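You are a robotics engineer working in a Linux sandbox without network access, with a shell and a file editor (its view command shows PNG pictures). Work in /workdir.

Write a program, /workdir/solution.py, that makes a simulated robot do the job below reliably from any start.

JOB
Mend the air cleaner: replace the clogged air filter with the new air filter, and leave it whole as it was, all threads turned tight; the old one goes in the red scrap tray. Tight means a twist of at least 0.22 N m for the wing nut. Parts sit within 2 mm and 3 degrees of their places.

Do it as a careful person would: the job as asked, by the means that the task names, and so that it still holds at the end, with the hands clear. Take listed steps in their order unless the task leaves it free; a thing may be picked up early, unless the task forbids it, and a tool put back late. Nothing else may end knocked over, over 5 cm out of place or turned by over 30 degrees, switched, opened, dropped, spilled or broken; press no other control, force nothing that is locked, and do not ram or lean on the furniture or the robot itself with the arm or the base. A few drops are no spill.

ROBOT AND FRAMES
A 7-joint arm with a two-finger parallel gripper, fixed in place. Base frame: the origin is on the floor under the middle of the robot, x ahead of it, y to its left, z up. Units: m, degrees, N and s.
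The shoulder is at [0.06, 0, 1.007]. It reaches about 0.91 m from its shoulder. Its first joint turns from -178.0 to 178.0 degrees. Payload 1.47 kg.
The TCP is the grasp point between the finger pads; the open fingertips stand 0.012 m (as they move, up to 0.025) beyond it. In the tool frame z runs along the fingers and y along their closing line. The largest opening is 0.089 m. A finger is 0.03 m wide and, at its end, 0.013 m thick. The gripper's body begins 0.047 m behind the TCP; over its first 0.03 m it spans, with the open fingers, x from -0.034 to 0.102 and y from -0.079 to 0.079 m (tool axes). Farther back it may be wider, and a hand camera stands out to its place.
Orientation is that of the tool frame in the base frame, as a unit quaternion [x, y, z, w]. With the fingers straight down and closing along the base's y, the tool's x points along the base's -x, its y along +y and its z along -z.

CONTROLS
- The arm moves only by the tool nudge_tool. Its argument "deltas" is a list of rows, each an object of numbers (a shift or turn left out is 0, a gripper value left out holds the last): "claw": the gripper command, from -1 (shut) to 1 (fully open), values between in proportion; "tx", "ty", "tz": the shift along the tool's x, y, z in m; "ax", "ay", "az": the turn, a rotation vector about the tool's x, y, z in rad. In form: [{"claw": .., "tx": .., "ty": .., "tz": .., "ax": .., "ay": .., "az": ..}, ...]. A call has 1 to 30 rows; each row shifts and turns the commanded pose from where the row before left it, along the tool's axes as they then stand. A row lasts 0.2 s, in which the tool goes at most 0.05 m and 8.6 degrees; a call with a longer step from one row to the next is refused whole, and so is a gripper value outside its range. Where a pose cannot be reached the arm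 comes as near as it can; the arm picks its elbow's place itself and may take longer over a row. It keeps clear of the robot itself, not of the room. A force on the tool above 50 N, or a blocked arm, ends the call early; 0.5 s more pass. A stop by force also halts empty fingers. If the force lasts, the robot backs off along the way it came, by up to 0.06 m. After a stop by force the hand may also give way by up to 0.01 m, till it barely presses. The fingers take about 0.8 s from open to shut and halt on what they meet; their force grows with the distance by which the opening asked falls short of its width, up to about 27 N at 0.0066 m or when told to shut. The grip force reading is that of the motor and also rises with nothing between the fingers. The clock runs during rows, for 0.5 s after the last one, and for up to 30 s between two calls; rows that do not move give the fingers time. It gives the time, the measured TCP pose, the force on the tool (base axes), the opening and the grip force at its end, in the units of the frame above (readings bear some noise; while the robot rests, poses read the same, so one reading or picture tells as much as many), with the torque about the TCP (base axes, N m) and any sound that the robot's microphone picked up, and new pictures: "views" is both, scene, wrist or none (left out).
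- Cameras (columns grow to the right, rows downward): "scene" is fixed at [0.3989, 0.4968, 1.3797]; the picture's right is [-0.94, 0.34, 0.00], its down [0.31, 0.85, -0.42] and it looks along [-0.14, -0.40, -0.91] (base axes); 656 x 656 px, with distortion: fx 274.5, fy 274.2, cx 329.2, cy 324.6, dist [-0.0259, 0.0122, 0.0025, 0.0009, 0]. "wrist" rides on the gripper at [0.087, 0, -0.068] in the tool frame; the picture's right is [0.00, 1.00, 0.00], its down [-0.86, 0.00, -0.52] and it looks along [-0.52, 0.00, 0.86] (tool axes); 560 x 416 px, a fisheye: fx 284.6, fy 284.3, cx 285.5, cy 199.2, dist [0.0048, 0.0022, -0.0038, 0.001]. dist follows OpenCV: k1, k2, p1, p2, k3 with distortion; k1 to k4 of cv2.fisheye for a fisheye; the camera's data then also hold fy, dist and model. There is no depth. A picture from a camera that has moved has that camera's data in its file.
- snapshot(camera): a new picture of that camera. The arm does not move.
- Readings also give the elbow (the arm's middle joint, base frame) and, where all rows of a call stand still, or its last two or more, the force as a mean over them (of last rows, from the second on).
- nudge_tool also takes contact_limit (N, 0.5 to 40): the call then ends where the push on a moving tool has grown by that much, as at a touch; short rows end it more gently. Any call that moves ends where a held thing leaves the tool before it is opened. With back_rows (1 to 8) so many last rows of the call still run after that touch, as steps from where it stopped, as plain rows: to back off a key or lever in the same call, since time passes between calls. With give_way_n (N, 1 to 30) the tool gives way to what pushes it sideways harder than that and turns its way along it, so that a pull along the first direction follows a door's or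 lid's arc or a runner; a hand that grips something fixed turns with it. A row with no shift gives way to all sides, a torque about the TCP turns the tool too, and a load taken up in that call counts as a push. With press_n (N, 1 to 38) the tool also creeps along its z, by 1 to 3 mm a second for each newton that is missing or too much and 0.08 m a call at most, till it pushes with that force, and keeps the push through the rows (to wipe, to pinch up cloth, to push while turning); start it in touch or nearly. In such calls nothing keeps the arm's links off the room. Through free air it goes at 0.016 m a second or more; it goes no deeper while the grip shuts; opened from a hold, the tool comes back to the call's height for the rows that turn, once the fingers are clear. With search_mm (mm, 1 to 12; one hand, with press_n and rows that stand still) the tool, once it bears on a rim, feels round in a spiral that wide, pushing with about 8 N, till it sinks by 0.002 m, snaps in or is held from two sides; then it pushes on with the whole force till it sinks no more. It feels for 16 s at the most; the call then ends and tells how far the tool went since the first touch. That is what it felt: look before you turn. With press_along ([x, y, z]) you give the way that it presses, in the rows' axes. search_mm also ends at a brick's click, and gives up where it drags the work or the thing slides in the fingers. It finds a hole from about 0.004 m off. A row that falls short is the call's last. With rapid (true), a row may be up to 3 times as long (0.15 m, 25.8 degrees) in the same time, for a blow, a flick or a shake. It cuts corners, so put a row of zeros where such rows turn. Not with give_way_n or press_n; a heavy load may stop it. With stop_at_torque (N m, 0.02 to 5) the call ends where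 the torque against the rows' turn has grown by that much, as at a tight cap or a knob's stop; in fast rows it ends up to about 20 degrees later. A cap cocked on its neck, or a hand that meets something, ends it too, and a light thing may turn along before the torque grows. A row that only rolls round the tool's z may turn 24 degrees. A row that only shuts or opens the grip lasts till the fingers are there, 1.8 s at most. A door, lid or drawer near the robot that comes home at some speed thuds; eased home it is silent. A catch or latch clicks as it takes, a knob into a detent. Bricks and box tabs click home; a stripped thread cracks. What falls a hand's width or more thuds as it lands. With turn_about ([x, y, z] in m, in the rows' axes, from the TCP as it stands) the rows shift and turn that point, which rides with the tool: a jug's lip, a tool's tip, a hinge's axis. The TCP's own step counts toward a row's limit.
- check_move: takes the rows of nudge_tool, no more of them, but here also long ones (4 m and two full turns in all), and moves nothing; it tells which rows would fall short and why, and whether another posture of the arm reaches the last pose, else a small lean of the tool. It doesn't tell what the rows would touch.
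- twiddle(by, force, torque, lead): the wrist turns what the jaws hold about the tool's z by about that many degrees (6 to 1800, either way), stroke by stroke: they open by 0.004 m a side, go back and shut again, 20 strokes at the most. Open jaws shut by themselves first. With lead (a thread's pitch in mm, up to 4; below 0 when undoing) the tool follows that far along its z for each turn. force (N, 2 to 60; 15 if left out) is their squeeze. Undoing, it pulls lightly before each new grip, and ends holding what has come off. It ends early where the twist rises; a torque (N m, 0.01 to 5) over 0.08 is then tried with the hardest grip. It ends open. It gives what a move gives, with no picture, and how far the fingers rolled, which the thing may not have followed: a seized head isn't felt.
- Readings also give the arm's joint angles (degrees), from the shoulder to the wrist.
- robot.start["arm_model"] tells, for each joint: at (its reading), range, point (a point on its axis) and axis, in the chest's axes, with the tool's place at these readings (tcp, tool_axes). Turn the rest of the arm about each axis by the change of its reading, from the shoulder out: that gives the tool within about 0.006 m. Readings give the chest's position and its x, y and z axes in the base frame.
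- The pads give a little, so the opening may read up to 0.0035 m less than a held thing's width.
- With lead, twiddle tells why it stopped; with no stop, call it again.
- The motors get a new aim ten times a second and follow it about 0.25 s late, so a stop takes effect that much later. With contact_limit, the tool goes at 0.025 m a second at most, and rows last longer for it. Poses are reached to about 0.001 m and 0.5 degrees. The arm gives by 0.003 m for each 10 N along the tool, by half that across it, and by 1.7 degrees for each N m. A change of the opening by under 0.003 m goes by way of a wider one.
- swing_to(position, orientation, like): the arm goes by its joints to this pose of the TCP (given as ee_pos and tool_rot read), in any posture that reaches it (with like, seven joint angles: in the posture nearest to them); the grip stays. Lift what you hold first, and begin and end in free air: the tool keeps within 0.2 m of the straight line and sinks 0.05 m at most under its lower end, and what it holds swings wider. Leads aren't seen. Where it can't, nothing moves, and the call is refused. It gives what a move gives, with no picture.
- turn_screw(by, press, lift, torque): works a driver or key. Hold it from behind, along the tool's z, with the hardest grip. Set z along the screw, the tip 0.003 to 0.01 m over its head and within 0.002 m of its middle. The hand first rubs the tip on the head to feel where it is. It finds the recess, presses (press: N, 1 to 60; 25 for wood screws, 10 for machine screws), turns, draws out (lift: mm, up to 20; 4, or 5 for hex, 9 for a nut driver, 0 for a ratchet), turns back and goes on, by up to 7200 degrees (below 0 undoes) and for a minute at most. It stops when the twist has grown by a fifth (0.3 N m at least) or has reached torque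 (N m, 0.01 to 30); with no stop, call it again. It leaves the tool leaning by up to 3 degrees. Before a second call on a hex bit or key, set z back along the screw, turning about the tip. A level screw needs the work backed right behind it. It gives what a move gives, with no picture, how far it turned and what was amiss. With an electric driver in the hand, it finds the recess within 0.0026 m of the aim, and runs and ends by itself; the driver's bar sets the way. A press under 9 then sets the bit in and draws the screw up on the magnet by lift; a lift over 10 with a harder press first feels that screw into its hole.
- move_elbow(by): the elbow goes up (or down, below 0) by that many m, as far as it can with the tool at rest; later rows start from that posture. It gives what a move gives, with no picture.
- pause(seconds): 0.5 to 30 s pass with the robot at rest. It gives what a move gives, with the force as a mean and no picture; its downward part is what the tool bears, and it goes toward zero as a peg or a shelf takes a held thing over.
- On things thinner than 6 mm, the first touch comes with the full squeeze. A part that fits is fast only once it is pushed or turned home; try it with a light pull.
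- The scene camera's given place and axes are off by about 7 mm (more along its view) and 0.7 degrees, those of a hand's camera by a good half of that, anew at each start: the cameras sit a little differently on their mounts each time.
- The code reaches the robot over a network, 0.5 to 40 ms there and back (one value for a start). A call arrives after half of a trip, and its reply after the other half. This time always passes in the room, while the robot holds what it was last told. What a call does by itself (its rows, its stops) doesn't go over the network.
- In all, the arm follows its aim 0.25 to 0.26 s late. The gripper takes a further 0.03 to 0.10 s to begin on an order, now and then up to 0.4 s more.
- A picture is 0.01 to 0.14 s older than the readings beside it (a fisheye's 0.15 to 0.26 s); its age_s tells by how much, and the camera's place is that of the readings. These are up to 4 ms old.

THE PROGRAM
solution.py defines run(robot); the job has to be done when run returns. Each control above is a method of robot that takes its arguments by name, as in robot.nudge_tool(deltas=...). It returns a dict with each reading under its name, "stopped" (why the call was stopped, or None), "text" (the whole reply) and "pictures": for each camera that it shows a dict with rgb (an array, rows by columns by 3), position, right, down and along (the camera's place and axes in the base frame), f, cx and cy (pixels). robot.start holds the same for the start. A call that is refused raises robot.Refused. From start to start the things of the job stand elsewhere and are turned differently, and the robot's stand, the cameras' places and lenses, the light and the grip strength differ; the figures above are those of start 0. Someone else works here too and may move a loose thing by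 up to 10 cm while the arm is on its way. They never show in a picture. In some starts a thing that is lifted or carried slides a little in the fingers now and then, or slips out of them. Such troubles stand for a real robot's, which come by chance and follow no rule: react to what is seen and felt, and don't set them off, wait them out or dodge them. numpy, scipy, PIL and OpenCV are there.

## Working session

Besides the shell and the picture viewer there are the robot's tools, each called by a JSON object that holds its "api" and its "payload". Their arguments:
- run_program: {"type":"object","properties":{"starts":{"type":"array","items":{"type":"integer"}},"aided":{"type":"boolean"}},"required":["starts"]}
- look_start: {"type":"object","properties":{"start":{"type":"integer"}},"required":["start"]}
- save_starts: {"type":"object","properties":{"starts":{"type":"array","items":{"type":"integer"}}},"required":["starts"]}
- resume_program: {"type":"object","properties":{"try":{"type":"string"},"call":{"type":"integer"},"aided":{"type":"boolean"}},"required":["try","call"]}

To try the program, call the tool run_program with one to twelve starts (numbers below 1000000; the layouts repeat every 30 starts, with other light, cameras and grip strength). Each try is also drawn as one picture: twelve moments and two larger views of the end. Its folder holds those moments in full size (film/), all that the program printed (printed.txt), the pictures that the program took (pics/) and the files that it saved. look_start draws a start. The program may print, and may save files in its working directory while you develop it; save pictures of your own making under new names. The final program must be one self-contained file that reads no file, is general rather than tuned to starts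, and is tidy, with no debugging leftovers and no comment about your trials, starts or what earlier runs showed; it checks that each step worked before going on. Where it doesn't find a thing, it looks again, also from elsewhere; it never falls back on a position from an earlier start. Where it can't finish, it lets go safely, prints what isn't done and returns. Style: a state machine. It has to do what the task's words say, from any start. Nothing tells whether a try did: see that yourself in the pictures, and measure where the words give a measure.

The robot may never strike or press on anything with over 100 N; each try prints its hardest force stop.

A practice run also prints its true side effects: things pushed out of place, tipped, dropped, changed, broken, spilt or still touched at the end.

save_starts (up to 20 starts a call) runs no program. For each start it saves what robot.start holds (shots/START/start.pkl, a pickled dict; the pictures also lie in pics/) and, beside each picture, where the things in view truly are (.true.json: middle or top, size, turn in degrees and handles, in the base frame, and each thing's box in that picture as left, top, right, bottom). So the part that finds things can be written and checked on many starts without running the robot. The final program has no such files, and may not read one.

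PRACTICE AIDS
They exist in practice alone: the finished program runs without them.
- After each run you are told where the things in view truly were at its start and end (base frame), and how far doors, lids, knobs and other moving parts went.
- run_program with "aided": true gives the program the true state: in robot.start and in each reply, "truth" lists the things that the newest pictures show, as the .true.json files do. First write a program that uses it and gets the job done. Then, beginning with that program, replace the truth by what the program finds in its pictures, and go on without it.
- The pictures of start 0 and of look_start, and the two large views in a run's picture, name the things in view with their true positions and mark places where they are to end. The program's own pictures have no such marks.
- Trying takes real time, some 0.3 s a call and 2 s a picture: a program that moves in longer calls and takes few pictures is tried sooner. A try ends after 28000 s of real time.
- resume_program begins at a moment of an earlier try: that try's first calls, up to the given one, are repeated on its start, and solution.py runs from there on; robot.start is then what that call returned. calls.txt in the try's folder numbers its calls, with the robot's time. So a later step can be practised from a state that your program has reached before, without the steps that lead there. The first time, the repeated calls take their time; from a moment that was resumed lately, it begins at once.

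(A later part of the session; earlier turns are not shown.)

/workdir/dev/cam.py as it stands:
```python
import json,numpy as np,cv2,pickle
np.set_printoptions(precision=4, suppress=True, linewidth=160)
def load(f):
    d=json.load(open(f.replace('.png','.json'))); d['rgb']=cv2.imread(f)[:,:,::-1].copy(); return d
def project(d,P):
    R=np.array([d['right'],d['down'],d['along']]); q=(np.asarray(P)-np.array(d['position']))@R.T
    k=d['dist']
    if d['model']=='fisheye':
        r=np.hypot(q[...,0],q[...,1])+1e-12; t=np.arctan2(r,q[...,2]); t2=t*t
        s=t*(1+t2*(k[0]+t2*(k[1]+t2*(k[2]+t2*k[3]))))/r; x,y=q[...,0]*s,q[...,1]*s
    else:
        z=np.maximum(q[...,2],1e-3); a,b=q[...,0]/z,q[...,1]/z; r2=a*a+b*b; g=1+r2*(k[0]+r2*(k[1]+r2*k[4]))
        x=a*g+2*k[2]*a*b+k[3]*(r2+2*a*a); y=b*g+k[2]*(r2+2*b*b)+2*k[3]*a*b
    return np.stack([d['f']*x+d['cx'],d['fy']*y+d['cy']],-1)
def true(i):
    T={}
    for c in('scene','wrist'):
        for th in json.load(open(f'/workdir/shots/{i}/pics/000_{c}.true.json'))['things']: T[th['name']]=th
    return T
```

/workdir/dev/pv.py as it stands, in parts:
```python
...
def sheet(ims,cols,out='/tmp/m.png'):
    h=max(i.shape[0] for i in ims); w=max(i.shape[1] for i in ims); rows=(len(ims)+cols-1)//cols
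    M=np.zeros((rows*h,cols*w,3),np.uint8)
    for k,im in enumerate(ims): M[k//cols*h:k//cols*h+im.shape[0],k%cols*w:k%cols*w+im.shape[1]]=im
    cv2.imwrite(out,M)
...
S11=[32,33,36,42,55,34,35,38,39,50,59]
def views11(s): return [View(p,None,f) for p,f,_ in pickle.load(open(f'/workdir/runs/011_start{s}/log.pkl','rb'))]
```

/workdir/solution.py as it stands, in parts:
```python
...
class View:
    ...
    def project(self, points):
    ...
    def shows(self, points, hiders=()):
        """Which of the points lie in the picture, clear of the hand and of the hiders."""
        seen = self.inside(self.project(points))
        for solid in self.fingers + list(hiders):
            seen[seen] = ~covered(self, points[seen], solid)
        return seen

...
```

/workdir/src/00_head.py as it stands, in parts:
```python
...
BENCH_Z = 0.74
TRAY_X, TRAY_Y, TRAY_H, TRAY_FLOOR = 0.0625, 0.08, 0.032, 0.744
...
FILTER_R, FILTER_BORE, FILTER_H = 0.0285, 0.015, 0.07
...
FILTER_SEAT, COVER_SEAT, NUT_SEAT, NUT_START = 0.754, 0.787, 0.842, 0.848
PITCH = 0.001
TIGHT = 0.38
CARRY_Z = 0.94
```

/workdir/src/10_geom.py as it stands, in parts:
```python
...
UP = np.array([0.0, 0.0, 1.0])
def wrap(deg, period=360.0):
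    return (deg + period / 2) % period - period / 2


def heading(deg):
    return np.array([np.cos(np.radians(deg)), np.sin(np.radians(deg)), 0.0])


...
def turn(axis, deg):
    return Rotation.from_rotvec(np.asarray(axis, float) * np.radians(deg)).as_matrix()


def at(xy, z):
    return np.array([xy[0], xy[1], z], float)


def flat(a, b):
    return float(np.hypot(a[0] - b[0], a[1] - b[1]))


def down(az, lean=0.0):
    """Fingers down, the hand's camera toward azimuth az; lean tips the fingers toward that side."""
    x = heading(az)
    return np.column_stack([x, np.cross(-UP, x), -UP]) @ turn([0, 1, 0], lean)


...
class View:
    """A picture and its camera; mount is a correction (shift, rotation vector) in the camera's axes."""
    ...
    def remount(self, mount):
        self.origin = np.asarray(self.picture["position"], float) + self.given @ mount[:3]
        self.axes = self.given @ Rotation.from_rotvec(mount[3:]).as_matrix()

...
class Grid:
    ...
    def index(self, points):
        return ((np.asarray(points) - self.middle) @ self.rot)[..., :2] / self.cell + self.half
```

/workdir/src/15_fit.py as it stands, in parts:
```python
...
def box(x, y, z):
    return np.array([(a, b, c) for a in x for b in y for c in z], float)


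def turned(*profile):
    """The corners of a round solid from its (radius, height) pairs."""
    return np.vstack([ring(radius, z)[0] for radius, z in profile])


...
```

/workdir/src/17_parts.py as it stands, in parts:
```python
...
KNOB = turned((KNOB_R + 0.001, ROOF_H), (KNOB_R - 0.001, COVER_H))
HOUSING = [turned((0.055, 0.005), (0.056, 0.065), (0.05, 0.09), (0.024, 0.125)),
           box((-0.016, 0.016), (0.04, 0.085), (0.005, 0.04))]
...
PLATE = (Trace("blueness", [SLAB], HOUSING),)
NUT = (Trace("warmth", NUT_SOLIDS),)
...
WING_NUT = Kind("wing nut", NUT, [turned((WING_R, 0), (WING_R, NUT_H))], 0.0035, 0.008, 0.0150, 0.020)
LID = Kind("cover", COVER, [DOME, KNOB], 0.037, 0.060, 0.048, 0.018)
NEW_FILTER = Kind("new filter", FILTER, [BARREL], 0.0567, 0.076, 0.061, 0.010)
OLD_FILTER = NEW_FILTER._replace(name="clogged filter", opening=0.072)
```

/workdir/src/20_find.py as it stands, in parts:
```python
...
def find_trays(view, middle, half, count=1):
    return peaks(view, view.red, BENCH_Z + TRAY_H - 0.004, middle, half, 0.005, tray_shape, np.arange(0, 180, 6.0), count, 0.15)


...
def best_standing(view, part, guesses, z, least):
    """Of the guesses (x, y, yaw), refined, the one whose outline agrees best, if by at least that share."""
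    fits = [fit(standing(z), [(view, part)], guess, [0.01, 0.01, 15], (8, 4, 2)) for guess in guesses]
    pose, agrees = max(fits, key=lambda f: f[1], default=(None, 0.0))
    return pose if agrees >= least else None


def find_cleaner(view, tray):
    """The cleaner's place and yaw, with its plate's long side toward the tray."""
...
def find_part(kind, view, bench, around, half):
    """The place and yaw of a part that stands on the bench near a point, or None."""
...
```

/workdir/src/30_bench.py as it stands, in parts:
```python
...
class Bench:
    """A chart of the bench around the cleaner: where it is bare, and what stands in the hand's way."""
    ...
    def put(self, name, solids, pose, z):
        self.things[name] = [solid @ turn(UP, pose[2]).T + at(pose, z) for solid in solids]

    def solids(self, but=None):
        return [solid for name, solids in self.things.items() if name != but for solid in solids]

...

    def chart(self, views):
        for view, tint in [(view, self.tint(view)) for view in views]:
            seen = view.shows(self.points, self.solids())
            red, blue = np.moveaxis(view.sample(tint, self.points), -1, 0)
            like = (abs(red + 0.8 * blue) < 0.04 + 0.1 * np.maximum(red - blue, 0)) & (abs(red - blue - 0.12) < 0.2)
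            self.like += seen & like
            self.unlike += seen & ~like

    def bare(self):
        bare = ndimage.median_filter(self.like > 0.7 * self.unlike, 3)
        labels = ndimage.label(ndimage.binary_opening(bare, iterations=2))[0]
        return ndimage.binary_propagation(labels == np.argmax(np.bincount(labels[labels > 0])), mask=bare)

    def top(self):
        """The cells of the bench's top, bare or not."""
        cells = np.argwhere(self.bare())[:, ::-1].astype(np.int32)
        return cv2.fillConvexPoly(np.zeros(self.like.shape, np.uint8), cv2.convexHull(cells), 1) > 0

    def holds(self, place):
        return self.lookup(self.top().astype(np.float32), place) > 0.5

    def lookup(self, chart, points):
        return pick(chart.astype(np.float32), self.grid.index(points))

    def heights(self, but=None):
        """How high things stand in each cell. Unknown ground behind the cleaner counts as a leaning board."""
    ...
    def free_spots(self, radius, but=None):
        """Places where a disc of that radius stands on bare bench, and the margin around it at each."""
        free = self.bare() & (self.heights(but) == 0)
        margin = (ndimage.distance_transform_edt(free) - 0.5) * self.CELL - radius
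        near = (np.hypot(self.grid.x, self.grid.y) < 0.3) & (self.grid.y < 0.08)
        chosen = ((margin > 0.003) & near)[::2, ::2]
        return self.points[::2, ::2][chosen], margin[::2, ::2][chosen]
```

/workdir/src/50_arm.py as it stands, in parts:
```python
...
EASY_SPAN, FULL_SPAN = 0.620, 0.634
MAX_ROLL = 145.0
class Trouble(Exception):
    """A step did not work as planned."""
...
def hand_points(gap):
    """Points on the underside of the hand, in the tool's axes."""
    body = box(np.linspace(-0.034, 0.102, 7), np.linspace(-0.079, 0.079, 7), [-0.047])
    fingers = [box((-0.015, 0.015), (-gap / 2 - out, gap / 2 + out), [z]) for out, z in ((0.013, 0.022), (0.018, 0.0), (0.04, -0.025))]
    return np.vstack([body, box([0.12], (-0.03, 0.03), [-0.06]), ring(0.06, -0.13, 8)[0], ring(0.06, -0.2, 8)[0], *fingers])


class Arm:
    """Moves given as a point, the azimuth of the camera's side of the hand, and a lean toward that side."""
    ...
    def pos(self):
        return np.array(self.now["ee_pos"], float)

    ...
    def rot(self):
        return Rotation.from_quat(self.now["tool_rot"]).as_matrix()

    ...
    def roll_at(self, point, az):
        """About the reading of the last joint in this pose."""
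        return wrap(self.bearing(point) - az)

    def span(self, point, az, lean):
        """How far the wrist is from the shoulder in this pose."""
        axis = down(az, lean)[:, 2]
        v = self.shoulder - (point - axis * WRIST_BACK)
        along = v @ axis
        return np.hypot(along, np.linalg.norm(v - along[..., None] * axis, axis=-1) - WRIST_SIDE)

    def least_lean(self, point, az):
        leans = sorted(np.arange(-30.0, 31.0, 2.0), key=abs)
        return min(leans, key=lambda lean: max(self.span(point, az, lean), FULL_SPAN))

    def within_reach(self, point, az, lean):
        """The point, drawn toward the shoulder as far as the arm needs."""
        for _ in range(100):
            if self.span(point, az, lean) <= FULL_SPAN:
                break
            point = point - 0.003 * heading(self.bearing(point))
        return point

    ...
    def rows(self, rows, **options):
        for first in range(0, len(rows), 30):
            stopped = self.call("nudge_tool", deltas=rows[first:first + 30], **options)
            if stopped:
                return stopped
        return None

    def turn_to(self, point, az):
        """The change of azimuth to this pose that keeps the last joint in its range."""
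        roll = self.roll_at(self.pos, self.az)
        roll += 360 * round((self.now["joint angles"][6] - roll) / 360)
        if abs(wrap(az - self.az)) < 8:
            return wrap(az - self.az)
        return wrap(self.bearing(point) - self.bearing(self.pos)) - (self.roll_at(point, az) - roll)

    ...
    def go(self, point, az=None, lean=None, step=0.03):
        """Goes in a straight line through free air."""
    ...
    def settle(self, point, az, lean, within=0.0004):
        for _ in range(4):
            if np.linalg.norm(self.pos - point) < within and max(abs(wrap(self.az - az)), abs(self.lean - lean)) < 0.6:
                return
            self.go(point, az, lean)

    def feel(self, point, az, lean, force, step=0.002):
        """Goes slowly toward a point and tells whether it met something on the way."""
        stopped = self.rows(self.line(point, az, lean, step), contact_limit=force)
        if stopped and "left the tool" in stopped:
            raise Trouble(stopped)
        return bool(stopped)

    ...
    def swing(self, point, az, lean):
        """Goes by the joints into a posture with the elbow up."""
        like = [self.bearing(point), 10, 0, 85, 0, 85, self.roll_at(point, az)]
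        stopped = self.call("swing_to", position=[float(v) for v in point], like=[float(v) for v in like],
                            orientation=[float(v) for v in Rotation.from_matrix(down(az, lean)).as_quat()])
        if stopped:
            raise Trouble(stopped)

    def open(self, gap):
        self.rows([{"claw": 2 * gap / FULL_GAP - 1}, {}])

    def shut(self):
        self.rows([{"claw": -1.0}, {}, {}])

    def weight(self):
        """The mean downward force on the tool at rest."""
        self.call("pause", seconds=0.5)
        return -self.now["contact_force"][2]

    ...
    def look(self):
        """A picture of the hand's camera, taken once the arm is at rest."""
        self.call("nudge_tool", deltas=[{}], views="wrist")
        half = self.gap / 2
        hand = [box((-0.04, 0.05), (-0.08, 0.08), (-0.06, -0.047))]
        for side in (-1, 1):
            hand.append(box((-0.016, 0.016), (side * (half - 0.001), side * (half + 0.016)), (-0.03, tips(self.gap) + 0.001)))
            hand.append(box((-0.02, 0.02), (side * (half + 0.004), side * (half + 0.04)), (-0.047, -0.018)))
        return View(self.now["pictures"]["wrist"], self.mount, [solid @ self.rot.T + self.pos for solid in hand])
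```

```bash
cd /workdir && python - <<'E'
s=open('src/17_parts.py').read()
a=s.index('HOUSING ='); b=s.index('SLAB =')
s=s[:a]+'''HOUSING = [turned((0.055, 0.005), (0.055, 0.06), (0.046, 0.088)), turned((0.022, 0.088), (0.022, 0.121)),
           box((-0.016, 0.016), (0.04, 0.085), (0.005, 0.04))]
TRAY = box((-TRAY_X, TRAY_X), (-TRAY_Y, TRAY_Y), (0, TRAY_H))
'''+s[b:]
open('src/17_parts.py','w').write(s)
s=open('src/30_bench.py').read()
s=s.replace('''        return self.lookup(self.top().astype(np.float32), place) > 0.5

    def lookup(self, chart, points):
        return pick(chart.astype(np.float32), self.grid.index(points))
''','''        """Whether a place lies on the open bench."""
        near = ndimage.distance_transform_edt(~self.bare()) * self.CELL < 0.045
        return pick((near & self.top()).astype(np.float32), self.grid.index(place)) > 0.5
''')
s=s.replace('''    def chart(self, views):
        for view, tint in [(view, self.tint(view)) for view in views]:
''','''    def chart(self, views):
        tints = [self.tint(view) for view in views]
        self.like, self.unlike = np.zeros((2, *self.grid.x.shape))
        for view, tint in zip(views, tints):
''')
open('src/30_bench.py','w').write(s)
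s=open('src/50_arm.py').read()
s=s.replace('''return -self.now["contact_force"][2]''','''return -self.now.get("mean force", self.now["contact_force"])[2]''')
open('src/50_arm.py','w').write(s)
E
cat > src/60_hands.py <<'E'


# ---------------------------------------------------------------- handling the parts

# A part in the fingers: its foot in the tool's axes, and the hand's lean at which it is upright.
Hold = namedtuple("Hold", "kind foot lean")
AZIMUTHS = np.arange(0.0, 360.0, 15.0)
LEANS = (0, 5, -5, 10, -10, 15, 20, 25, 30)
SEARCH = [np.zeros(3)] + [radius * heading(deg) for radius, gap in ((0.0015, 60), (0.003, 45)) for deg in range(0, 360, gap)]


def grasp_offset(kind, az, lean):
    """From a standing part's foot to the TCP that grasps it."""
    return UP * (kind.grip + 0.015 * abs(np.sin(np.radians(lean)))) - kind.depth * down(az, lean)[:, 2]


class Handler:
    """Finds, picks, carries, sets down and inserts the parts around the cleaner."""

    def __init__(self, arm, axis, bench):
        self.arm, self.axis, self.bench = arm, axis, bench
        self.last = {}
        self.hold = None

    def note(self, kind, pose):
        self.last[kind.name] = pose
        self.bench.put(kind.name, kind.solids, pose, BENCH_Z)

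    def stance(self, kind, feet, bonus=0.0, azimuths=AZIMUTHS, but=None):
        """Of these places and azimuths, the one that leaves the hand most room with least lean: foot, az, lean."""
        arm, room, hand = self.arm, self.bench.room(but or kind.name), hand_points(kind.opening)
        best = (-np.inf, None)
        for az in azimuths:
            for lean in LEANS:
                tcp = feet + grasp_offset(kind, az, lean)
                roll = arm.roll_at(tcp, az)
                fine = (abs(roll) <= MAX_ROLL) & (arm.span(tcp, az, lean) <= EASY_SPAN)
                if kind is not WING_NUT:
                    over = self.axis + UP * CARRY_Z
                    fine &= (abs(arm.roll_at(over, az)) <= MAX_ROLL) & (abs(arm.roll_at(over, az) - roll) < 90)
                    fine &= arm.span(over, az, lean) <= FULL_SPAN
                if fine.any():
                    clear = room(tcp[:, None] + hand @ down(az, lean).T).min(1)
                    score = np.minimum(clear, 0.025) + np.minimum(clear, 0.008) * 3 + bonus - 0.00003 * abs(roll)
                    score = np.where(fine, score - abs(lean) * (0.01 if kind is WING_NUT else 0.0006), -np.inf)
                    if score.max() > best[0]:
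                        best = (score.max(), (feet[np.argmax(score)], az, lean))
        if best[1] is None:
            raise Trouble(f"the hand cannot get at a place for the {kind.name}")
        return best[1]

    def parking(self, kind, azimuths=AZIMUTHS):
        spots, margins = self.bench.free_spots(abs(kind.solids[0][:, 0]).max(), kind.name)
        if not len(spots):
            raise Trouble(f"no room for the {kind.name}")
        far = np.linalg.norm((spots - self.axis)[:, :2], axis=1)
        return self.stance(kind, spots, np.minimum(margins, 0.02) - 0.04 * far, azimuths)

    def rise(self):
        arm = self.arm
        if arm.pos[2] < CARRY_Z - 0.04:
            arm.go(arm.pos + 0.03 * UP, step=0.015)
        if arm.pos[2] < CARRY_Z - 0.005:
            arm.go(arm.within_reach(at(arm.pos, CARRY_Z), arm.az, arm.lean))

    def travel(self, point, az, lean):
        """Goes up, across and down to a point. Wide turns are made over the cleaner, where there is room."""
        arm = self.arm
        if flat(point, arm.pos) > 0.015 or abs(arm.turn_to(point, az)) > 25 or abs(lean - arm.lean) > 3:
            self.rise()
            if abs(arm.turn_to(point, az)) > 25:
                over = at(self.axis, CARRY_Z)
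                if flat(arm.pos, over) > 0.03:
                    arm.go(arm.within_reach(over, arm.az, arm.lean))
                arm.go(arm.within_reach(over, az, lean), az, lean)
            arm.go(arm.within_reach(at(point, max(CARRY_Z, point[2])), az, lean), az, lean)
        arm.go(point, az, lean)

    def view_from(self, place, z):
        """A picture from over a place, the hand turned the way that has room."""
        _, az, lean = self.stance(NEW_FILTER, at(place, z - FILTER_H)[None])
        self.travel(self.arm.within_reach(at(place, z), az, lean), az, lean)
        return self.arm.look()

    def locate(self, kind):
        """Looks for a part over the place where it last stood, then over the rest of the bench."""
        along = self.bench.grid.rot[:, 0]
        places = [self.last[kind.name]] if kind.name in self.last else []
        for place in places + [self.axis + shift * along for shift in (-0.12, 0.0, -0.22, 0.15)]:
            pose = find_part(kind, self.view_from(place, CARRY_Z + 0.01), self.bench, place, 0.25)
            if pose is not None:
                self.note(kind, pose)
                return pose
        raise Trouble(f"the {kind.name} is not in sight")

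    def pick(self, kind):
        """Picks a part off the bench, looking again on the way down."""
        arm = self.arm
        pose = self.last[kind.name] if kind.name in self.last else self.locate(kind)
        for _ in range(5):
            azimuths = pose[2] + np.array([0.0, 180.0]) if kind is WING_NUT else AZIMUTHS
            foot, az, lean = self.stance(kind, at(pose, BENCH_Z)[None], azimuths=azimuths)
            for height in (0.11, 0.045):
                self.travel(arm.within_reach(foot + grasp_offset(kind, az, lean) + height * UP, az, lean), az, lean)
                seen = find_part(kind, arm.look(), self.bench, pose, 0.15)
                if seen is None:
                    pose = self.locate(kind)
                    break
                turned_by = abs(wrap(seen[2] - az, 180)) if kind is WING_NUT else 0
                moved, pose, foot = flat(seen, pose), seen, at(seen, BENCH_Z)
                self.note(kind, pose)
                if moved > 0.012 or turned_by > 12:
                    break
                az += wrap(pose[2] - az, 180) if kind is WING_NUT else 0
            else:
                self.grasp(kind, foot, az, lean)
                del self.bench.things[kind.name]
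                return
        raise Trouble(f"the {kind.name} does not stay in place")

    def grasp(self, kind, foot, az, lean):
        arm = self.arm
        tcp = foot + grasp_offset(kind, az, lean)
        self.travel(tcp + 0.04 * UP, az, lean)
        arm.open(max(kind.opening, 0.016))
        arm.settle(tcp + 0.028 * UP, az, lean, 0.0008)
        if arm.feel(tcp, az, lean, 3.0, step=0.004):
            raise Trouble(f"the fingers struck something at the {kind.name}")
        arm.settle(tcp, az, lean)
        arm.shut()
        if abs(arm.gap - kind.width) > min(0.004, 0.6 * kind.width):
            raise Trouble(f"the fingers did not close on the {kind.name}")
        self.hold = Hold(kind, arm.rot.T @ (foot - arm.pos) * [1, 0, 1], arm.lean)

    def lift(self):
        """Draws the held part straight up and checks that it came along."""
        arm = self.arm
        if arm.feel(arm.pos + 0.015 * UP, arm.az, arm.lean, 10.0, step=0.004):
            raise Trouble(f"the {self.hold.kind.name} does not come free")
        self.rise()
        self.check_hold()

    def check_hold(self):
        """Makes sure that the part is still in the fingers, and measures how it sits there."""
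        arm, (kind, foot, lean) = self.arm, self.hold
        view = arm.look()
        if arm.gap < kind.width - min(0.006, 0.6 * kind.width):
            raise Trouble(f"the {kind.name} slipped out of the fingers")
        if kind in (OLD_FILTER, WING_NUT):
            return

        def place(values, *_):
            return arm.rot @ down(0, values[3]).T, arm.pos + arm.rot @ values[:3]

        values, agrees = fit(place, [(view, kind.traces)], [*foot, lean], [0.004, 0.001, 0.004, 4], (10, 6, 3, 2))
        if agrees > 0.5:
            self.hold = Hold(kind, values[:3], values[3])

    def tcp_for(self, foot, az):
        return foot - down(az, self.hold.lean) @ self.hold.foot

    def foot(self):
        return self.arm.pos + self.arm.rot @ self.hold.foot

    def carry(self, foot, az):
        self.travel(self.tcp_for(foot, az), az, self.hold.lean)
        self.check_hold()

    def release(self):
        self.arm.open(max(self.hold.kind.opening, 0.02))
        self.hold = None
        self.rise()

    def set_down(self, foot, az):
        self.carry(foot + 0.03 * UP, az)
        if not self.arm.feel(self.tcp_for(foot - 0.006 * UP, az), az, self.hold.lean, 2.0):
            raise Trouble(f"the {self.hold.kind.name} did not touch down")
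        if self.foot()[2] > foot[2] + 0.015:
            raise Trouble(f"something is in the way of the {self.hold.kind.name}")
        self.release()

    def park(self, foot, az):
        kind = self.hold.kind
        self.set_down(foot, az)
        self.note(kind, np.array([foot[0], foot[1], az]))

    def insert(self, seat):
        """Lowers the held part over the stud to its seat, feeling round for the way in, and lets go."""
        arm, az, name = self.arm, self.arm.az, self.hold.kind.name
        self.carry(at(self.axis, NUT_START + 0.02), az)
        if arm.feel(self.tcp_for(at(self.axis, seat + 0.028), az), az, self.hold.lean, 4.0, step=0.005):
            raise Trouble(f"the {name} caught on the stud")
        for offset in SEARCH:
            self.check_hold()
            arm.settle(self.tcp_for(at(self.axis + offset, seat + 0.024), az), az, self.hold.lean)
            arm.feel(self.tcp_for(at(self.axis + offset, seat - 0.004), az), az, self.hold.lean, 4.0)
            self.check_hold()
            if self.foot()[2] < seat + 0.003:
                return self.release()
            arm.go(arm.pos + 0.012 * UP)
        raise Trouble(f"the {name} does not go down on its seat")
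E
cat > src/70_job.py <<'E'


# ---------------------------------------------------------------- the job

UNDO, DO_UP = -1, 1
STROKE_END = 90.0
ON_HUB = 0.0342
TRIES = 4


class Job:
    """The state machine: each state is a method that does one step, checks it and names the next."""

    def __init__(self, robot):
        self.robot, self.arm = robot, Arm(robot)
        self.cleaner = self.tray = self.hands = None
        self.views = []
        self.tight_z = None

    def run(self):
        state, troubles = "survey", Counter()
        while state != "done":
            try:
                state = getattr(self, state)()
            except (Trouble, self.robot.Refused) as trouble:
                troubles[state] += 1
                print(f"{state}: {trouble}")
                self.let_go()
                if troubles[state] >= TRIES:
                    print(f"Not done: stopped at the step '{state}'.")
                    return
        print("The air cleaner is mended.")

    def let_go(self):
        raise

    def survey(self):
        """Finds the scrap tray with the scene camera, and the cleaner beside it with the hand's camera."""
        arm = self.arm
        scene = View(self.robot.snapshot(camera="scene")["pictures"]["scene"])
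        guesses = [place for score, place, _ in find_trays(scene, arm.shoulder, 0.95, 3)
                   if score > 0.35 and 0.3 < flat(place, arm.shoulder) < 0.9]
        guesses += [arm.shoulder + 0.55 * heading(deg) for deg in (0, 40, 80, 120, -40, -80, -120)]
        arm.go(at(arm.pos, max(arm.pos[2], 1.12)))
        for guess in guesses:
            bearing = arm.bearing(guess)
            arm.swing(arm.within_reach(at(guess, 1.10) - 0.055 * heading(bearing), bearing, 22), bearing, 22)
            self.views = [arm.look()]
            score, tray, _ = find_trays(self.views[0], guess, 0.4)[0]
            self.cleaner = find_cleaner(self.views[0], tray) if score > 0.6 else None
            if self.cleaner is not None:
                self.tray = tray
                return "measure"
        raise Trouble("the air cleaner is not in sight")

    def measure(self):
        """Looks at the cleaner from all round, which fixes its axis and how the camera sits on the hand."""
        arm, views = self.arm, []
        for z, roll in ((1.02, 0), (0.96, 130), (0.90, 90), (0.90, 0), (0.90, -90), (0.96, -130)):
            point, az = at(self.cleaner, z), arm.bearing(self.cleaner) - roll
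            lean = arm.least_lean(point, az)
            arm.go(arm.within_reach(point, az, lean), az, lean)
            views.append(arm.look())

        def place(values, view, part):
            view.remount(values[:6])
            return turn(UP, values[8 if part is PLATE else 9]), at(values[6:8], BENCH_Z if part is PLATE else NUT_SEAT)

        spread = [0.004] * 3 + [0.007] * 3 + [0.01, 0.01, 5, 10]
        rough, _ = fit(place, [(view, PLATE) for view in views], [0] * 6 + [*self.cleaner, 0], spread, (12, 6, 3))
        nut = best_standing(views[3], NUT, [[*rough[6:8], yaw] for yaw in range(0, 180, 30)], NUT_SEAT, 0.4)
        if nut is None:
            raise Trouble("the wing nut does not show on the cleaner")
        sights = [(view, part) for view in views for part in (PLATE, NUT)]
        values, agrees = fit(place, sights, [*rough[:9], nut[2]], spread, (5, 3, 2, 2))
        if agrees < 0.6:
            raise Trouble("the views of the cleaner do not agree")
        arm.mount, self.cleaner = values[:6], values[6:9]
        self.views += views
        for view in self.views:
            view.remount(arm.mount)
        return "chart"

    def chart(self):
        """Charts the bench from the views so far, with the tray and the new filter on it."""
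        axis = at(self.cleaner, 0)
        bench = Bench(axis, self.cleaner[2])
        self.hands = Handler(self.arm, axis, bench)
        self.sight_tray(self.views[1])
        bench.chart(self.views)
        for view in self.views[1:]:
            pose = find_part(NEW_FILTER, view, bench, axis, 0.4)
            if pose is not None:
                self.hands.note(NEW_FILTER, pose)
                break
        else:
            self.hands.locate(NEW_FILTER)
        bench.chart(self.views)
        return "unscrew"

    def sight_tray(self, view):
        score, place, yaw = find_trays(view, self.tray, 0.2)[0]
        if score > 0.5:
            self.tray = place
            self.hands.bench.put("tray", [TRAY], [place[0], place[1], yaw], BENCH_Z)
        return score > 0.5

    def nut_on_stud(self):
        """The height and the wings' azimuth of the nut on the stud, or None."""
        arm, axis = self.arm, self.hands.axis
        az = arm.az if abs(arm.roll_at(axis, arm.az)) < MAX_ROLL else arm.bearing(axis)
        self.hands.travel(at(axis, 0.915), az, 0)
        if arm.gap < 0.04:
            arm.open(0.05)
        view = arm.look()
        fits = [fit(lambda values, *_: (turn(UP, values[1]), at(axis, values[0])), [(view, NUT)],
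                    [NUT_SEAT + 0.003, yaw], [0.004, 15], (8, 4, 2)) for yaw in range(0, 180, 30)]
        values, agrees = max(fits, key=lambda f: f[1])
        return values if agrees > 0.5 else None

    def pinch_nut(self, sense):
        """Pinches the wings of the nut on the stud, the wrist at the start of a stroke; gives the TCP's height."""
        arm, axis = self.arm, self.hands.axis
        seen = self.nut_on_stud()
        if seen is None:
            raise Trouble("the wing nut is not on the stud")
        z, wings = seen
        az = arm.bearing(axis) - sense * (wrap(sense * arm.roll_at(axis, wings) + 50, 180) - 50)
        arm.go(at(axis, 0.915), az, 0)
        arm.open(WING_NUT.opening)
        arm.settle(at(axis, z + ON_HUB + 0.012), az, 0)
        met = arm.feel(at(axis, z + ON_HUB - 0.004), az, 0, 2.0, step=0.001)
        if not met or abs(arm.pos[2] - z - ON_HUB) > 0.003:
            raise Trouble("the fingertips did not come down on the nut's hub")
        height = arm.pos[2] + 0.001
        self.regrip(height, az)
        return height

    def regrip(self, height, az):
        self.arm.settle(at(self.hands.axis, height), az, 0, 0.0006)
        self.arm.shut()
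        if abs(self.arm.gap - WING_NUT.width) > 0.002:
            raise Trouble("the fingers did not close on the nut's wings")

    def next_stroke(self, sense, height):
        """Lets go of the wings, rolls back by half a turn and pinches them again."""
        az = self.arm.az + 180 * sense
        self.arm.open(0.05)
        self.arm.roll(-180 * sense)
        self.regrip(height, az)

    def stroke_left(self, sense):
        return STROKE_END - sense * self.arm.roll_at(self.hands.axis, self.arm.az)

    def nut_is_caught(self):
        """Tries the pinched nut with a light pull."""
        arm = self.arm
        arm.rows([{"tz": -0.0015}] * 2)
        caught = arm.weight() > 2.0
        if caught:
            arm.rows([{"tz": 0.003}])
        return caught

    def unscrew(self):
        arm = self.arm
        height = self.pinch_nut(UNDO)
        self.tight_z = self.tight_z or height
        for _ in range(24):
            stroke = self.stroke_left(UNDO)
            stopped = arm.roll(-stroke)
            if stopped or arm.gap > WING_NUT.width + 0.003:
                raise Trouble("the wings slipped in the fingers")
            height += PITCH * stroke / 360
            if height > self.tight_z + 0.004 and not self.nut_is_caught():
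                self.hands.hold = Hold(WING_NUT, np.array([0, 0, ON_HUB + 0.001]), 0.0)
                return "park_nut"
            self.next_stroke(UNDO, height)
        raise Trouble("the wing nut does not come off")

    def park_nut(self):
        hands = self.hands
        hands.lift()
        foot, az, _ = hands.parking(WING_NUT)
        hands.park(foot, az)
        return "remove_cover"

    def remove_cover(self):
        hands = self.hands
        foot, az, lean = hands.parking(LID)
        hands.grasp(LID, at(hands.axis, COVER_SEAT), az, lean)
        hands.lift()
        hands.park(foot, az)
        return "scrap_old"

    def scrap_old(self):
        hands = self.hands
        if not self.sight_tray(hands.view_from(hands.axis, 0.97)):
            raise Trouble("the scrap tray is not in sight")
        _, az, lean = hands.stance(OLD_FILTER, at(self.tray, TRAY_FLOOR)[None], but="tray")
        hands.grasp(OLD_FILTER, at(hands.axis, FILTER_SEAT), az, lean)
        hands.lift()
        hands.set_down(at(self.tray, TRAY_FLOOR), az)
        return "fit_filter"

    def fit_filter(self):
        self.hands.pick(NEW_FILTER)
        self.hands.lift()
        self.hands.insert(FILTER_SEAT)
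        return "fit_cover"

    def fit_cover(self):
        self.hands.pick(LID)
        self.hands.lift()
        self.hands.insert(COVER_SEAT)
        return "start_nut"

    def start_nut(self):
        arm, hands = self.arm, self.hands
        hands.pick(WING_NUT)
        hands.lift()
        az = arm.bearing(hands.axis) + 140
        hands.carry(at(hands.axis, NUT_START + 0.015), az)
        for offset in SEARCH[:7]:
            arm.settle(hands.tcp_for(at(hands.axis + offset, NUT_START + 0.008), az), az, 0)
            arm.feel(hands.tcp_for(at(hands.axis + offset, NUT_START - 0.004), az), az, 0, 2.0, step=0.001)
            if hands.foot()[2] < NUT_START + 0.0012:
                arm.rows([{"tz": 0.001}])
                arm.roll(280, step=12, stop_at_torque=0.2)
                if self.nut_is_caught():
                    hands.release()
                    return "tighten"
            arm.go(hands.tcp_for(at(hands.axis, NUT_START + 0.01), arm.az))
        raise Trouble("the wing nut does not take the thread")

    def tighten(self):
        arm = self.arm
        height = self.pinch_nut(DO_UP)
        for _ in range(24):
            before = self.stroke_left(DO_UP)
            while self.stroke_left(DO_UP) > 5:
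                if not arm.roll(self.stroke_left(DO_UP), step=22.5 if height > self.tight_z + 0.0012 else 8, stop_at_torque=0.2):
                    break
                if arm.twist() > 0.12:
                    return self.snug()
            height = max(height - PITCH * before / 360, self.tight_z)
            if height < self.tight_z + 0.0012 and arm.twist() > 0.12:
                return self.snug()
            self.next_stroke(DO_UP, height)
        raise Trouble("the wing nut does not get tight")

    def snug(self):
        arm = self.arm
        for _ in range(12):
            twist = arm.twist()
            if twist > TIGHT:
                arm.open(0.03)
                return "inspect"
            arm.roll(float(np.clip((TIGHT + 0.04 - twist) / 0.02, 3, 10)))
        raise Trouble("the wing nut does not get tight")

    def inspect(self):
        seen = self.nut_on_stud()
        if seen is None or abs(seen[0] - NUT_SEAT) > 0.002:
            raise Trouble("the wing nut is not down on the cover")
        self.hands.rise()
        return "done"


def run(robot):
    Job(robot).run()
E
cat > dev/wrap.py <<'E'


# ---- development logging
import pickle as _pk, traceback as _tb, inspect as _ins, time as _time
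_log=open('log.txt','w'); _views=[]; _n=[0]; _truth={}
def _say(*a): print(*a,file=_log,flush=True)
def _f(v,k=1e3,d=1): return '['+' '.join(f'{x*k:.{d}f}' for x in v)+']'
def _stack(): return '/'.join(f.function for f in _ins.stack(0)[2:12][::-1] if f.function not in('run','rows','call','<module>','_call','_run_code','_run_module_code','run_path','_run_module_as_main','_look','_fit','<listcomp>'))
_c=Arm.call
def _call(self,control,**k):
    r=_c(self,control,**k); n=self.now; _n[0]+=1
    d=k.get('deltas'); o={a:b for a,b in k.items() if a not in('deltas','position','orientation','like')}
    _say(f"{_n[0]+1} t={n['t']} {_stack()} {len(d) if d else control} {o or ''} p={_f(self.pos)} az={wrap(self.az):.1f} L={self.lean:.1f} gap={self.gap*1e3:.1f} ff={n['finger_force']} F={_f(n.get('mean force',n['contact_force']),1)} Tz={n['ft_torque'][2]} q3={n['joint angles'][2]:.0f} q7={n['joint angles'][6]:.0f}",('STOP '+r[:90]) if r else '', ('SOUND '+str(n['sound'])) if n.get('sound') else '')
    extra=set(n)-{'stopped','text','t','ee_pos','tool_rot','contact_force','ft_torque','finger_gap','finger_force','joint angles','elbow','chest position','chest axes','pictures','mean force','truth'}
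    if extra: _say('   EXTRA',{e:n[e] for e in extra})
    if n.get('truth') and k.get('views'):
        for t in n['truth']:
            if t['name'] in('wing nut','air cleaner cover','new air filter','clogged air filter','red scrap tray'):
                s=(tuple(t['centre']),t['yaw'],t['tilt'])
                if _truth.get(t['name'])!=s: _truth[t['name']]=s; _say('   TRUE',t['name'],_f(t['centre'],d=0),'yaw',t['yaw'],'tilt',t['tilt'])
    return r
Arm.call=_call
_l=Arm.look
def _look(self):
    v=_l(self); _views.append(dict(call=_n[0]+1,where=_stack(),picture=v.picture,fingers=v.fingers,mount=self.mount,pos=self.pos,rot=self.rot,gap=self.gap,truth=self.now.get('truth'))); return v
Arm.look=_look
_fit0=fit
def fit(place,sights,guess,spread,reaches):
    x,q=_fit0(place,sights,guess,spread,reaches)
    if q>.3: _say('   fit',_stack().split('/')[-1],np.round(x,4).tolist(),round(q,2))
    return x,q
def run(robot):
    job=Job(robot)
    try: job.run()
    except Exception: _say(_tb.format_exc()); print(_tb.format_exc()[-400:])
    finally:
        for v in _views: v['picture']={k:x for k,x in v['picture'].items() if k!='rgb'}
        _pk.dump(dict(views=_views,cleaner=job.cleaner,mount=job.arm.mount,bench=job.hands and (job.hands.bench.like,job.hands.bench.unlike)),open('log.pkl','wb'))
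E
cat > /tmp/t8.py <<'E'
exec(open('/workdir/dev/pv.py').read())
for f in('50_arm','60_hands','70_job'): exec(open(f'/workdir/src/{f}.py').read())
C=pickle.load(open('/workdir/dev/cal11.pkl','rb')); ims=[]
class R: start=pickle.load(open('shots/1/start.pkl','rb'))
for s in S11:
    x=C[s]; V=views11(s); t=time.time()
    for v in V: v.remount(x[:6])
    j=Job(R); j.cleaner=x[6:9]; j.views=V; T=true(s%30); j.tray=np.array(T['scrap']['top']); j.chart(); h=j.hands; b=h.bench
    loc=lambda p:((at(p,0)-h.axis)@b.grid.rot)[:2].round(3)
    t1=time.time()-t; fo,az,le=h.parking(WING_NUT); h.note(WING_NUT,[fo[0],fo[1],az]); o=f'{s} f-err {flat(h.last["new filter"],T["new air filter"]["centre"])*1e3:.1f} nut {loc(fo)} {wrap(az-x[8]):.0f} {le}'
    cl=lambda k,fo,az,le,but=None: round(b.room(but or k.name)(fo+grasp_offset(k,az,le)+hand_points(k.opening)@down(az,le).T).min(),3)
    o+=f' c={cl(WING_NUT,fo,az,le)}'
    fo,az,le=h.parking(LID); h.note(LID,[fo[0],fo[1],az]); o+=f' | lid {loc(fo)} {wrap(az-x[8]):.0f} {le} c={cl(LID,fo,az,le)}'
    fo,az,le=h.stance(NEW_FILTER,at(h.last['new filter'],.74)[None]); o+=f' | new {loc(fo)} {wrap(az-x[8]):.0f} {le} c={cl(NEW_FILTER,fo,az,le)}'
    fo,az,le=h.stance(OLD_FILTER,at(j.tray,.744)[None],but='tray'); o+=f' | old {wrap(az-x[8]):.0f} {le}'
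    print(o,round(t1,1),round(time.time()-t,1))
    im=np.dstack([b.heights()*900,b.bare()*120,b.heights()*900]).clip(0,255).astype(np.uint8)[::-1][25:145]
    ims.append(cv2.resize(im,None,fx=2,fy=2,interpolation=cv2.INTER_NEAREST))
sheet(ims,4)
E
python /tmp/t8.py
```

```text
32 f-err 1.7 nut [-0.04 -0.11] -105 0 c=0.025 | lid [-0.16  0.03] 150 0 c=0.026 | new [-0.175 -0.084] 120 0 c=0.026 | old 90 0 3.0 12.7
33 f-err 1.9 nut [0.11 0.07] 0 0 c=0.019 | lid [-0.18 -0.08] -120 20 c=0.034 | new [-0.144  0.018] -135 0 c=0.025 | old -90 0 3.5 13.2
36 f-err 1.3 nut [ 0.27 -0.07] -90 0 c=0.027 | lid [-0.15 -0.06] -135 25 c=0.029 | new [-0.151  0.057] -120 5 c=0.025 | old -105 0 4.0 14.4
42 f-err 1.9 nut [-0.14 -0.11] 105 0 c=0.027 | lid [-0.23 -0.07] 30 0 c=0.035 | new [-0.209  0.037] 90 0 c=0.042 | old 45 0 3.2 13.6
55 f-err 1.2 nut [-0.04 -0.11] -105 0 c=0.025 | lid [-0.15  0.07] 105 10 c=0.028 | new [-0.18  -0.029] 90 0 c=0.033 | old 180 0 3.9 15.9
34 f-err 1.8 nut [-0.04 -0.11] -105 0 c=0.025 | lid [-0.24  0.04] -15 0 c=0.027 | new [-0.166 -0.018] 135 0 c=0.034 | old 90 0 3.6 14.9
35 f-err 1.1 nut [0.27 0.07] -165 0 c=0.025 | lid [-0.28  0.07] 0 0 c=0.031 | new [-0.162 -0.007] -105 0 c=0.026 | old -75 0 3.9 14.2
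38 f-err 2.1 nut [ 0.1 -0.1] -75 0 c=0.025 | lid [-0.15 -0.06] -120 15 c=0.028 | new [-0.171  0.053] -105 0 c=0.034 | old -105 0 3.3 13.1
39 f-err 2.5 nut [ 0.05 -0.11] -75 0 c=0.026 | lid [-0.15  0.01] -135 0 c=0.028 | new [-0.16  -0.095] -120 15 c=0.027 | old -90 0 3.0 13.0
50 f-err 1.3 nut [0.27 0.07] -105 0 c=0.021 | lid [-0.17 -0.08] -120 20 c=0.036 | new [-0.144  0.021] -135 0 c=0.025 | old -105 0 3.1 11.5
59 f-err 1.5 nut [ 0.07 -0.11] -30 0 c=0.023 | lid [-0.15  0.04] 135 15 c=0.027 | new [-0.154 -0.069] 105 0 c=0.032 | old 105 0 2.7 11.4
```

View /tmp/m.png

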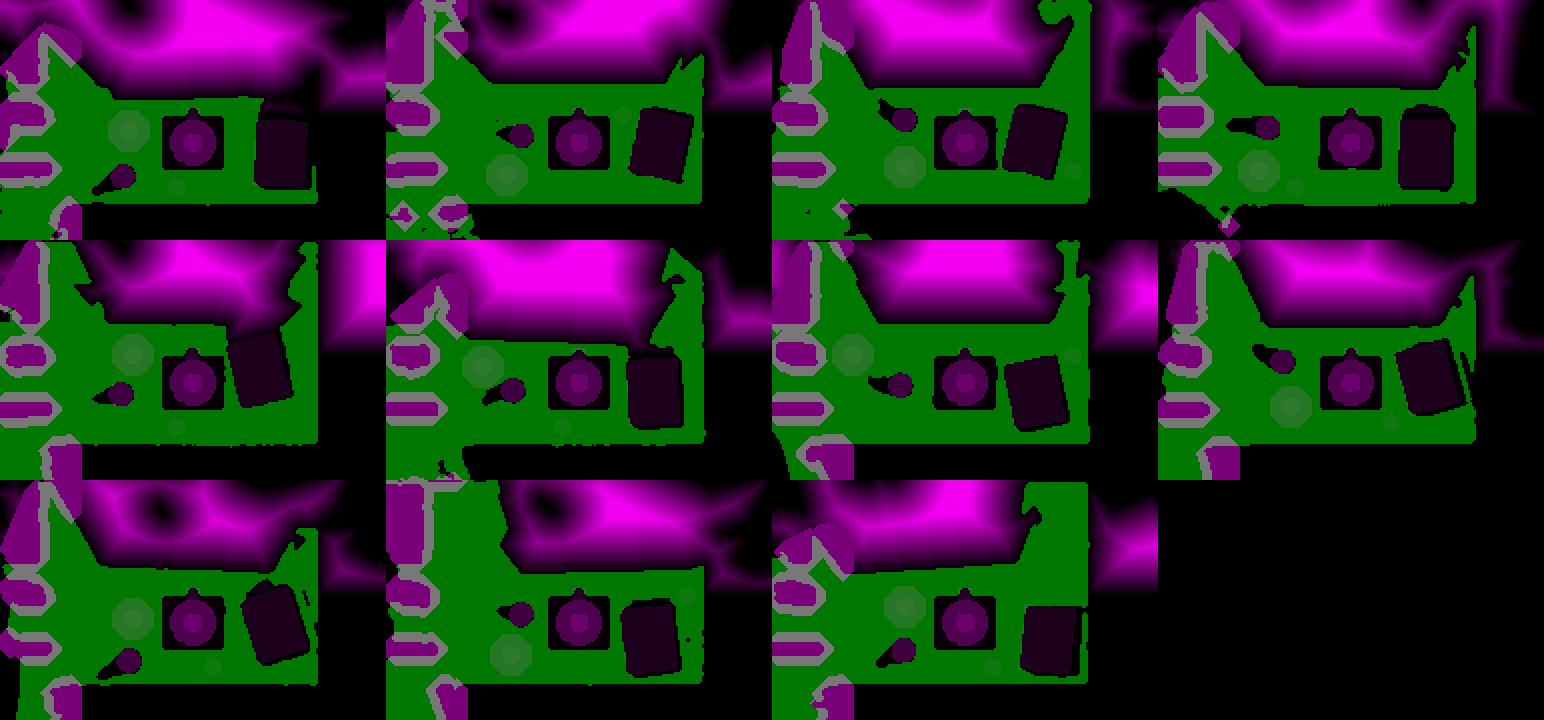

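```bash
cd /workdir && python - <<'E'
s=open('src/60_hands.py').read()
a=s.index("        best = (-np.inf, None)"); b=s.index("        if best[1] is None")
s=s[:a]+'''        over, bonus = self.axis + UP * CARRY_Z, np.broadcast_to(bonus, len(feet))
        best = (-np.inf, None)
        for lean in LEANS:
            for az in azimuths:
                tcp = feet + grasp_offset(kind, az, lean)
                roll = arm.roll_at(tcp, az)
                score = bonus - 0.00003 * abs(roll) - abs(lean) * (0.01 if kind is WING_NUT else 0.0006)
                fine = (abs(roll) <= MAX_ROLL) & (arm.span(tcp, az, lean) <= EASY_SPAN) & (score + 0.049 > best[0])
                if kind is not WING_NUT:
                    fine &= (abs(arm.roll_at(over, az)) <= MAX_ROLL) & (abs(arm.roll_at(over, az) - roll) < 90)
                    fine &= arm.span(over, az, lean) <= FULL_SPAN
                if fine.any():
                    clear = room(tcp[fine][:, None] + hand @ down(az, lean).T).min(1)
                    score = score[fine] + np.minimum(clear, 0.025) + 3 * np.minimum(clear, 0.008)
                    if score.max() > best[0]:
                        best = (score.max(), (feet[fine][np.argmax(score)], az, lean))
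'''+s[b:]
open('src/60_hands.py','w').write(s)
s=open('src/30_bench.py').read()
s=s.replace('''            seen = view.shows(self.points, self.solids())
''','''            seen = view.shows(self.points, self.solids())
            seen &= np.linalg.norm(view.project(self.points) - view.middle, axis=-1) < 0.95 * view.focal[0]
''')
open('src/30_bench.py','w').write(s)
E
python /tmp/t8.py | cut -c1-200 | awk '{print $1,$(NF-1),$NF}' | tr '\n' ';'; cat src/*.py dev/wrap.py > solution.py
```

```text
32 2.9 7.6;33 3.5 8.2;36 3.3 8.4;42 2.9 8.7;55 3.4 9.5;34 3.8 10.2;35 3.6 9.7;38 3.1 8.9;39 2.9 8.5;50 3.4 9.3;59 3.1 8.7;
```

{"api": "run_program", "payload": {"starts": [32,36,42,39], "aided": true}}

```text
start 32: the program ran to its end; ended at 396 s after 241 calls; force stops 0; side effects: none; picture: runs/012_start32/film.png
truly, at the start (base frame, m): new air filter middle [0.069, 0.569, 0.775], turned -143.0 degrees; air cleaner cover middle [0.251, 0.506, 0.814], turned -45.0 degrees; wing nut middle [0.251, 0.506, 0.851], turned -45.0 degrees; scrap top [0.391, 0.327, 0.744], turned -46.0 degrees
truly, at the end (base frame, m): new air filter middle [0.251, 0.505, 0.789], turned -144.0 degrees; air cleaner cover middle [0.189, 0.64, 0.768], turned -45.0 degrees; wing nut middle [0.112, 0.661, 0.749], turned -90.0 degrees; clogged air filter middle [0.412, 0.345, 0.779], turned -45.0 degrees; scrap top [0.391, 0.327, 0.744], turned -46.0 degrees; red scrap tray middle [0.391, 0.327, 0.756], turned -46.0 degrees; air cleaner leaflet middle [0.406, 0.64, 0.873], turned -43.0 degrees
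fit_cover: the cover is not in sight

    ~~~~~~~~~~~^^
  File "solution.py", line 904, in run
    state = getattr(self, state)()
  File "solution.py", line 1092, in fit_cover
    self.hands.pick(LID)
    ~~~~~~~~~~~~~~~^^^^^
  File "solution.py", line 786, in pick
    pose = self.locate(kind)
  File "solution.py", line 773, in locate
    raise Trouble(f"the {kind.name} is not in sight")
<run_path>.Trouble: the cover is not in sight

start 36: the program ran to its end; ended at 347 s after 207 calls; force stops 0; side effects: none; picture: runs/012_start36/film.png
truly, at the start (base frame, m): new air filter middle [0.769, 0.02, 0.775], turned 178.0 degrees; air cleaner cover middle [0.704, 0.166, 0.814], turned 135.0 degrees; wing nut middle [0.704, 0.166, 0.851], turned 135.0 degrees; scrap top [0.583, 0.284, 0.744], turned 122.0 degrees; air cleaner leaflet middle [0.562, -0.017, 0.873], turned 135.0 degrees
truly, at the end (base frame, m): new air filter middle [0.703, 0.166, 0.789], turned 178.0 degrees; air cleaner cover middle [0.851, 0.099, 0.767], turned 142.0 degrees; wing nut middle [0.563, 0.404, 0.749], turned -135.0 degrees; clogged air filter middle [0.585, 0.284, 0.779], turned 135.0 degrees; scrap top [0.583, 0.284, 0.744], turned 122.0 degrees; oil plunger middle [1.007, -0.045, 0.756], turned 135.0 degrees; short socket wrench middle [0.933, -0.155, 0.807], turned -135.0 degrees; rotor screw middle [1.034, -0.072, 0.755], turned 135.0 degrees; air cleaner leaflet middle [0.562, -0.017, 0.873], turned 135.0 degrees; rotor screw middle [1.059, -0.097, 0.755], turned 135.0 degrees; red scrap tray middle [0.583, 0.284, 0.756], turned 122.0 degrees; rotor screw middle [1.085, -0.123, 0.755], turned 135.0 degrees
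fit_cover: stopped in row 5: the held thing left the tool; the commanded pose is now the measured one
 819, in lift
    self.rise()
    ~~~~~~~~~^^
  File "solution.py", line 743, in rise
    arm.go(arm.within_reach(at(arm.pos, CARRY_Z), arm.az, arm.lean))
    ~~~~~~^^^^^^^^^^^^^^^^^^^^^^^^^^^^^^^^^^^^^^^^^^^^^^^^^^^^^^^^^^
  File "solution.py", line 621, in go
    raise Trouble(stopped)
<run_path>.Trouble: stopped in row 5: the held thing left the tool; the commanded pose is now the measured one

start 42: the program ran to its end; ended at 836 s after 610 calls; force stops 0; side effects: none; picture: runs/012_start42/film.png
truly, at the start (base frame, m): new air filter middle [0.112, 0.572, 0.775], turned 168.0 degrees; air cleaner cover middle [0.32, 0.535, 0.814], turned 0.0 degrees; wing nut middle [0.32, 0.535, 0.851], turned 0.0 degrees; scrap top [0.504, 0.507, 0.744], turned -2.0 degrees; short socket wrench middle [-0.07, 0.6, 0.807], turned 90.0 degrees; oil plunger middle [-0.044, 0.47, 0.756], turned 0.0 degrees; rotor screw middle [-0.082, 0.47, 0.755], turned 0.0 degrees; rotor screw middle [-0.118, 0.47, 0.755], turned 0.0 degrees; rotor screw middle [-0.154, 0.47, 0.755], turned 0.0 degrees
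truly, at the end (base frame, m): air cleaner cover middle [0.32, 0.535, 0.814], turned -1.0 degrees; wing nut middle [0.32, 0.535, 0.851], turned 139.0 degrees; clogged air filter middle [0.505, 0.504, 0.779], turned 0.0 degrees; air cleaner leaflet middle [0.326, 0.766, 0.873], turned -1.0 degrees; red scrap tray middle [0.504, 0.507, 0.756], turned -2.0 degrees; short socket wrench middle [-0.07, 0.6, 0.807], turned 90.0 degrees; oil plunger middle [-0.044, 0.47, 0.756], turned 0.0 degrees; rotor screw middle [-0.082, 0.47, 0.755], turned 0.0 degrees
The air cleaner is mended.

start 39: the program ran to its end; ended at 488 s after 317 calls; force stops 0; side effects: ac new is still touched; picture: runs/012_start39/film.png
truly, at the start (base frame, m): new air filter middle [0.71, -0.389, 0.775], turned -12.0 degrees; air cleaner cover middle [0.615, -0.23, 0.814], turned 90.0 degrees; wing nut middle [0.615, -0.23, 0.851], turned 90.0 degrees; scrap top [0.622, -0.03, 0.744], turned 108.0 degrees; air cleaner leaflet middle [0.388, -0.243, 0.873], turned 88.0 degrees; red scrap tray middle [0.622, -0.03, 0.756], turned 108.0 degrees
truly, at the end (base frame, m): new air filter middle [0.615, -0.231, 0.805], turned -13.0 degrees; air cleaner cover middle [0.602, -0.381, 0.768], turned 90.0 degrees; wing nut middle [0.726, -0.181, 0.749], turned -165.0 degrees; clogged air filter middle [0.64, -0.029, 0.779], turned 90.0 degrees; scrap top [0.622, -0.03, 0.744], turned 108.0 degrees; air cleaner leaflet middle [0.388, -0.243, 0.873], turned 88.0 degrees; red scrap tray middle [0.622, -0.03, 0.756], turned 108.0 degrees; oil plunger middle [0.68, -0.594, 0.756], turned 90.0 degrees; short socket wrench middle [0.55, -0.62, 0.807], turned 180.0 degrees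; rotor screw middle [0.68, -0.632, 0.755], turned 90.0 degrees
fit_filter: the new filter does not go down on its seat
 run
    self.let_go()
    ~~~~~~~~~~~^^
  File "solution.py", line 904, in run
    state = getattr(self, state)()
  File "solution.py", line 1088, in fit_filter
    self.hands.insert(FILTER_SEAT)
    ~~~~~~~~~~~~~~~~~^^^^^^^^^^^^^
  File "solution.py", line 880, in insert
    raise Trouble(f"the {name} does not go down on its seat")
<run_path>.Trouble: the new filter does not go down on its seat
```

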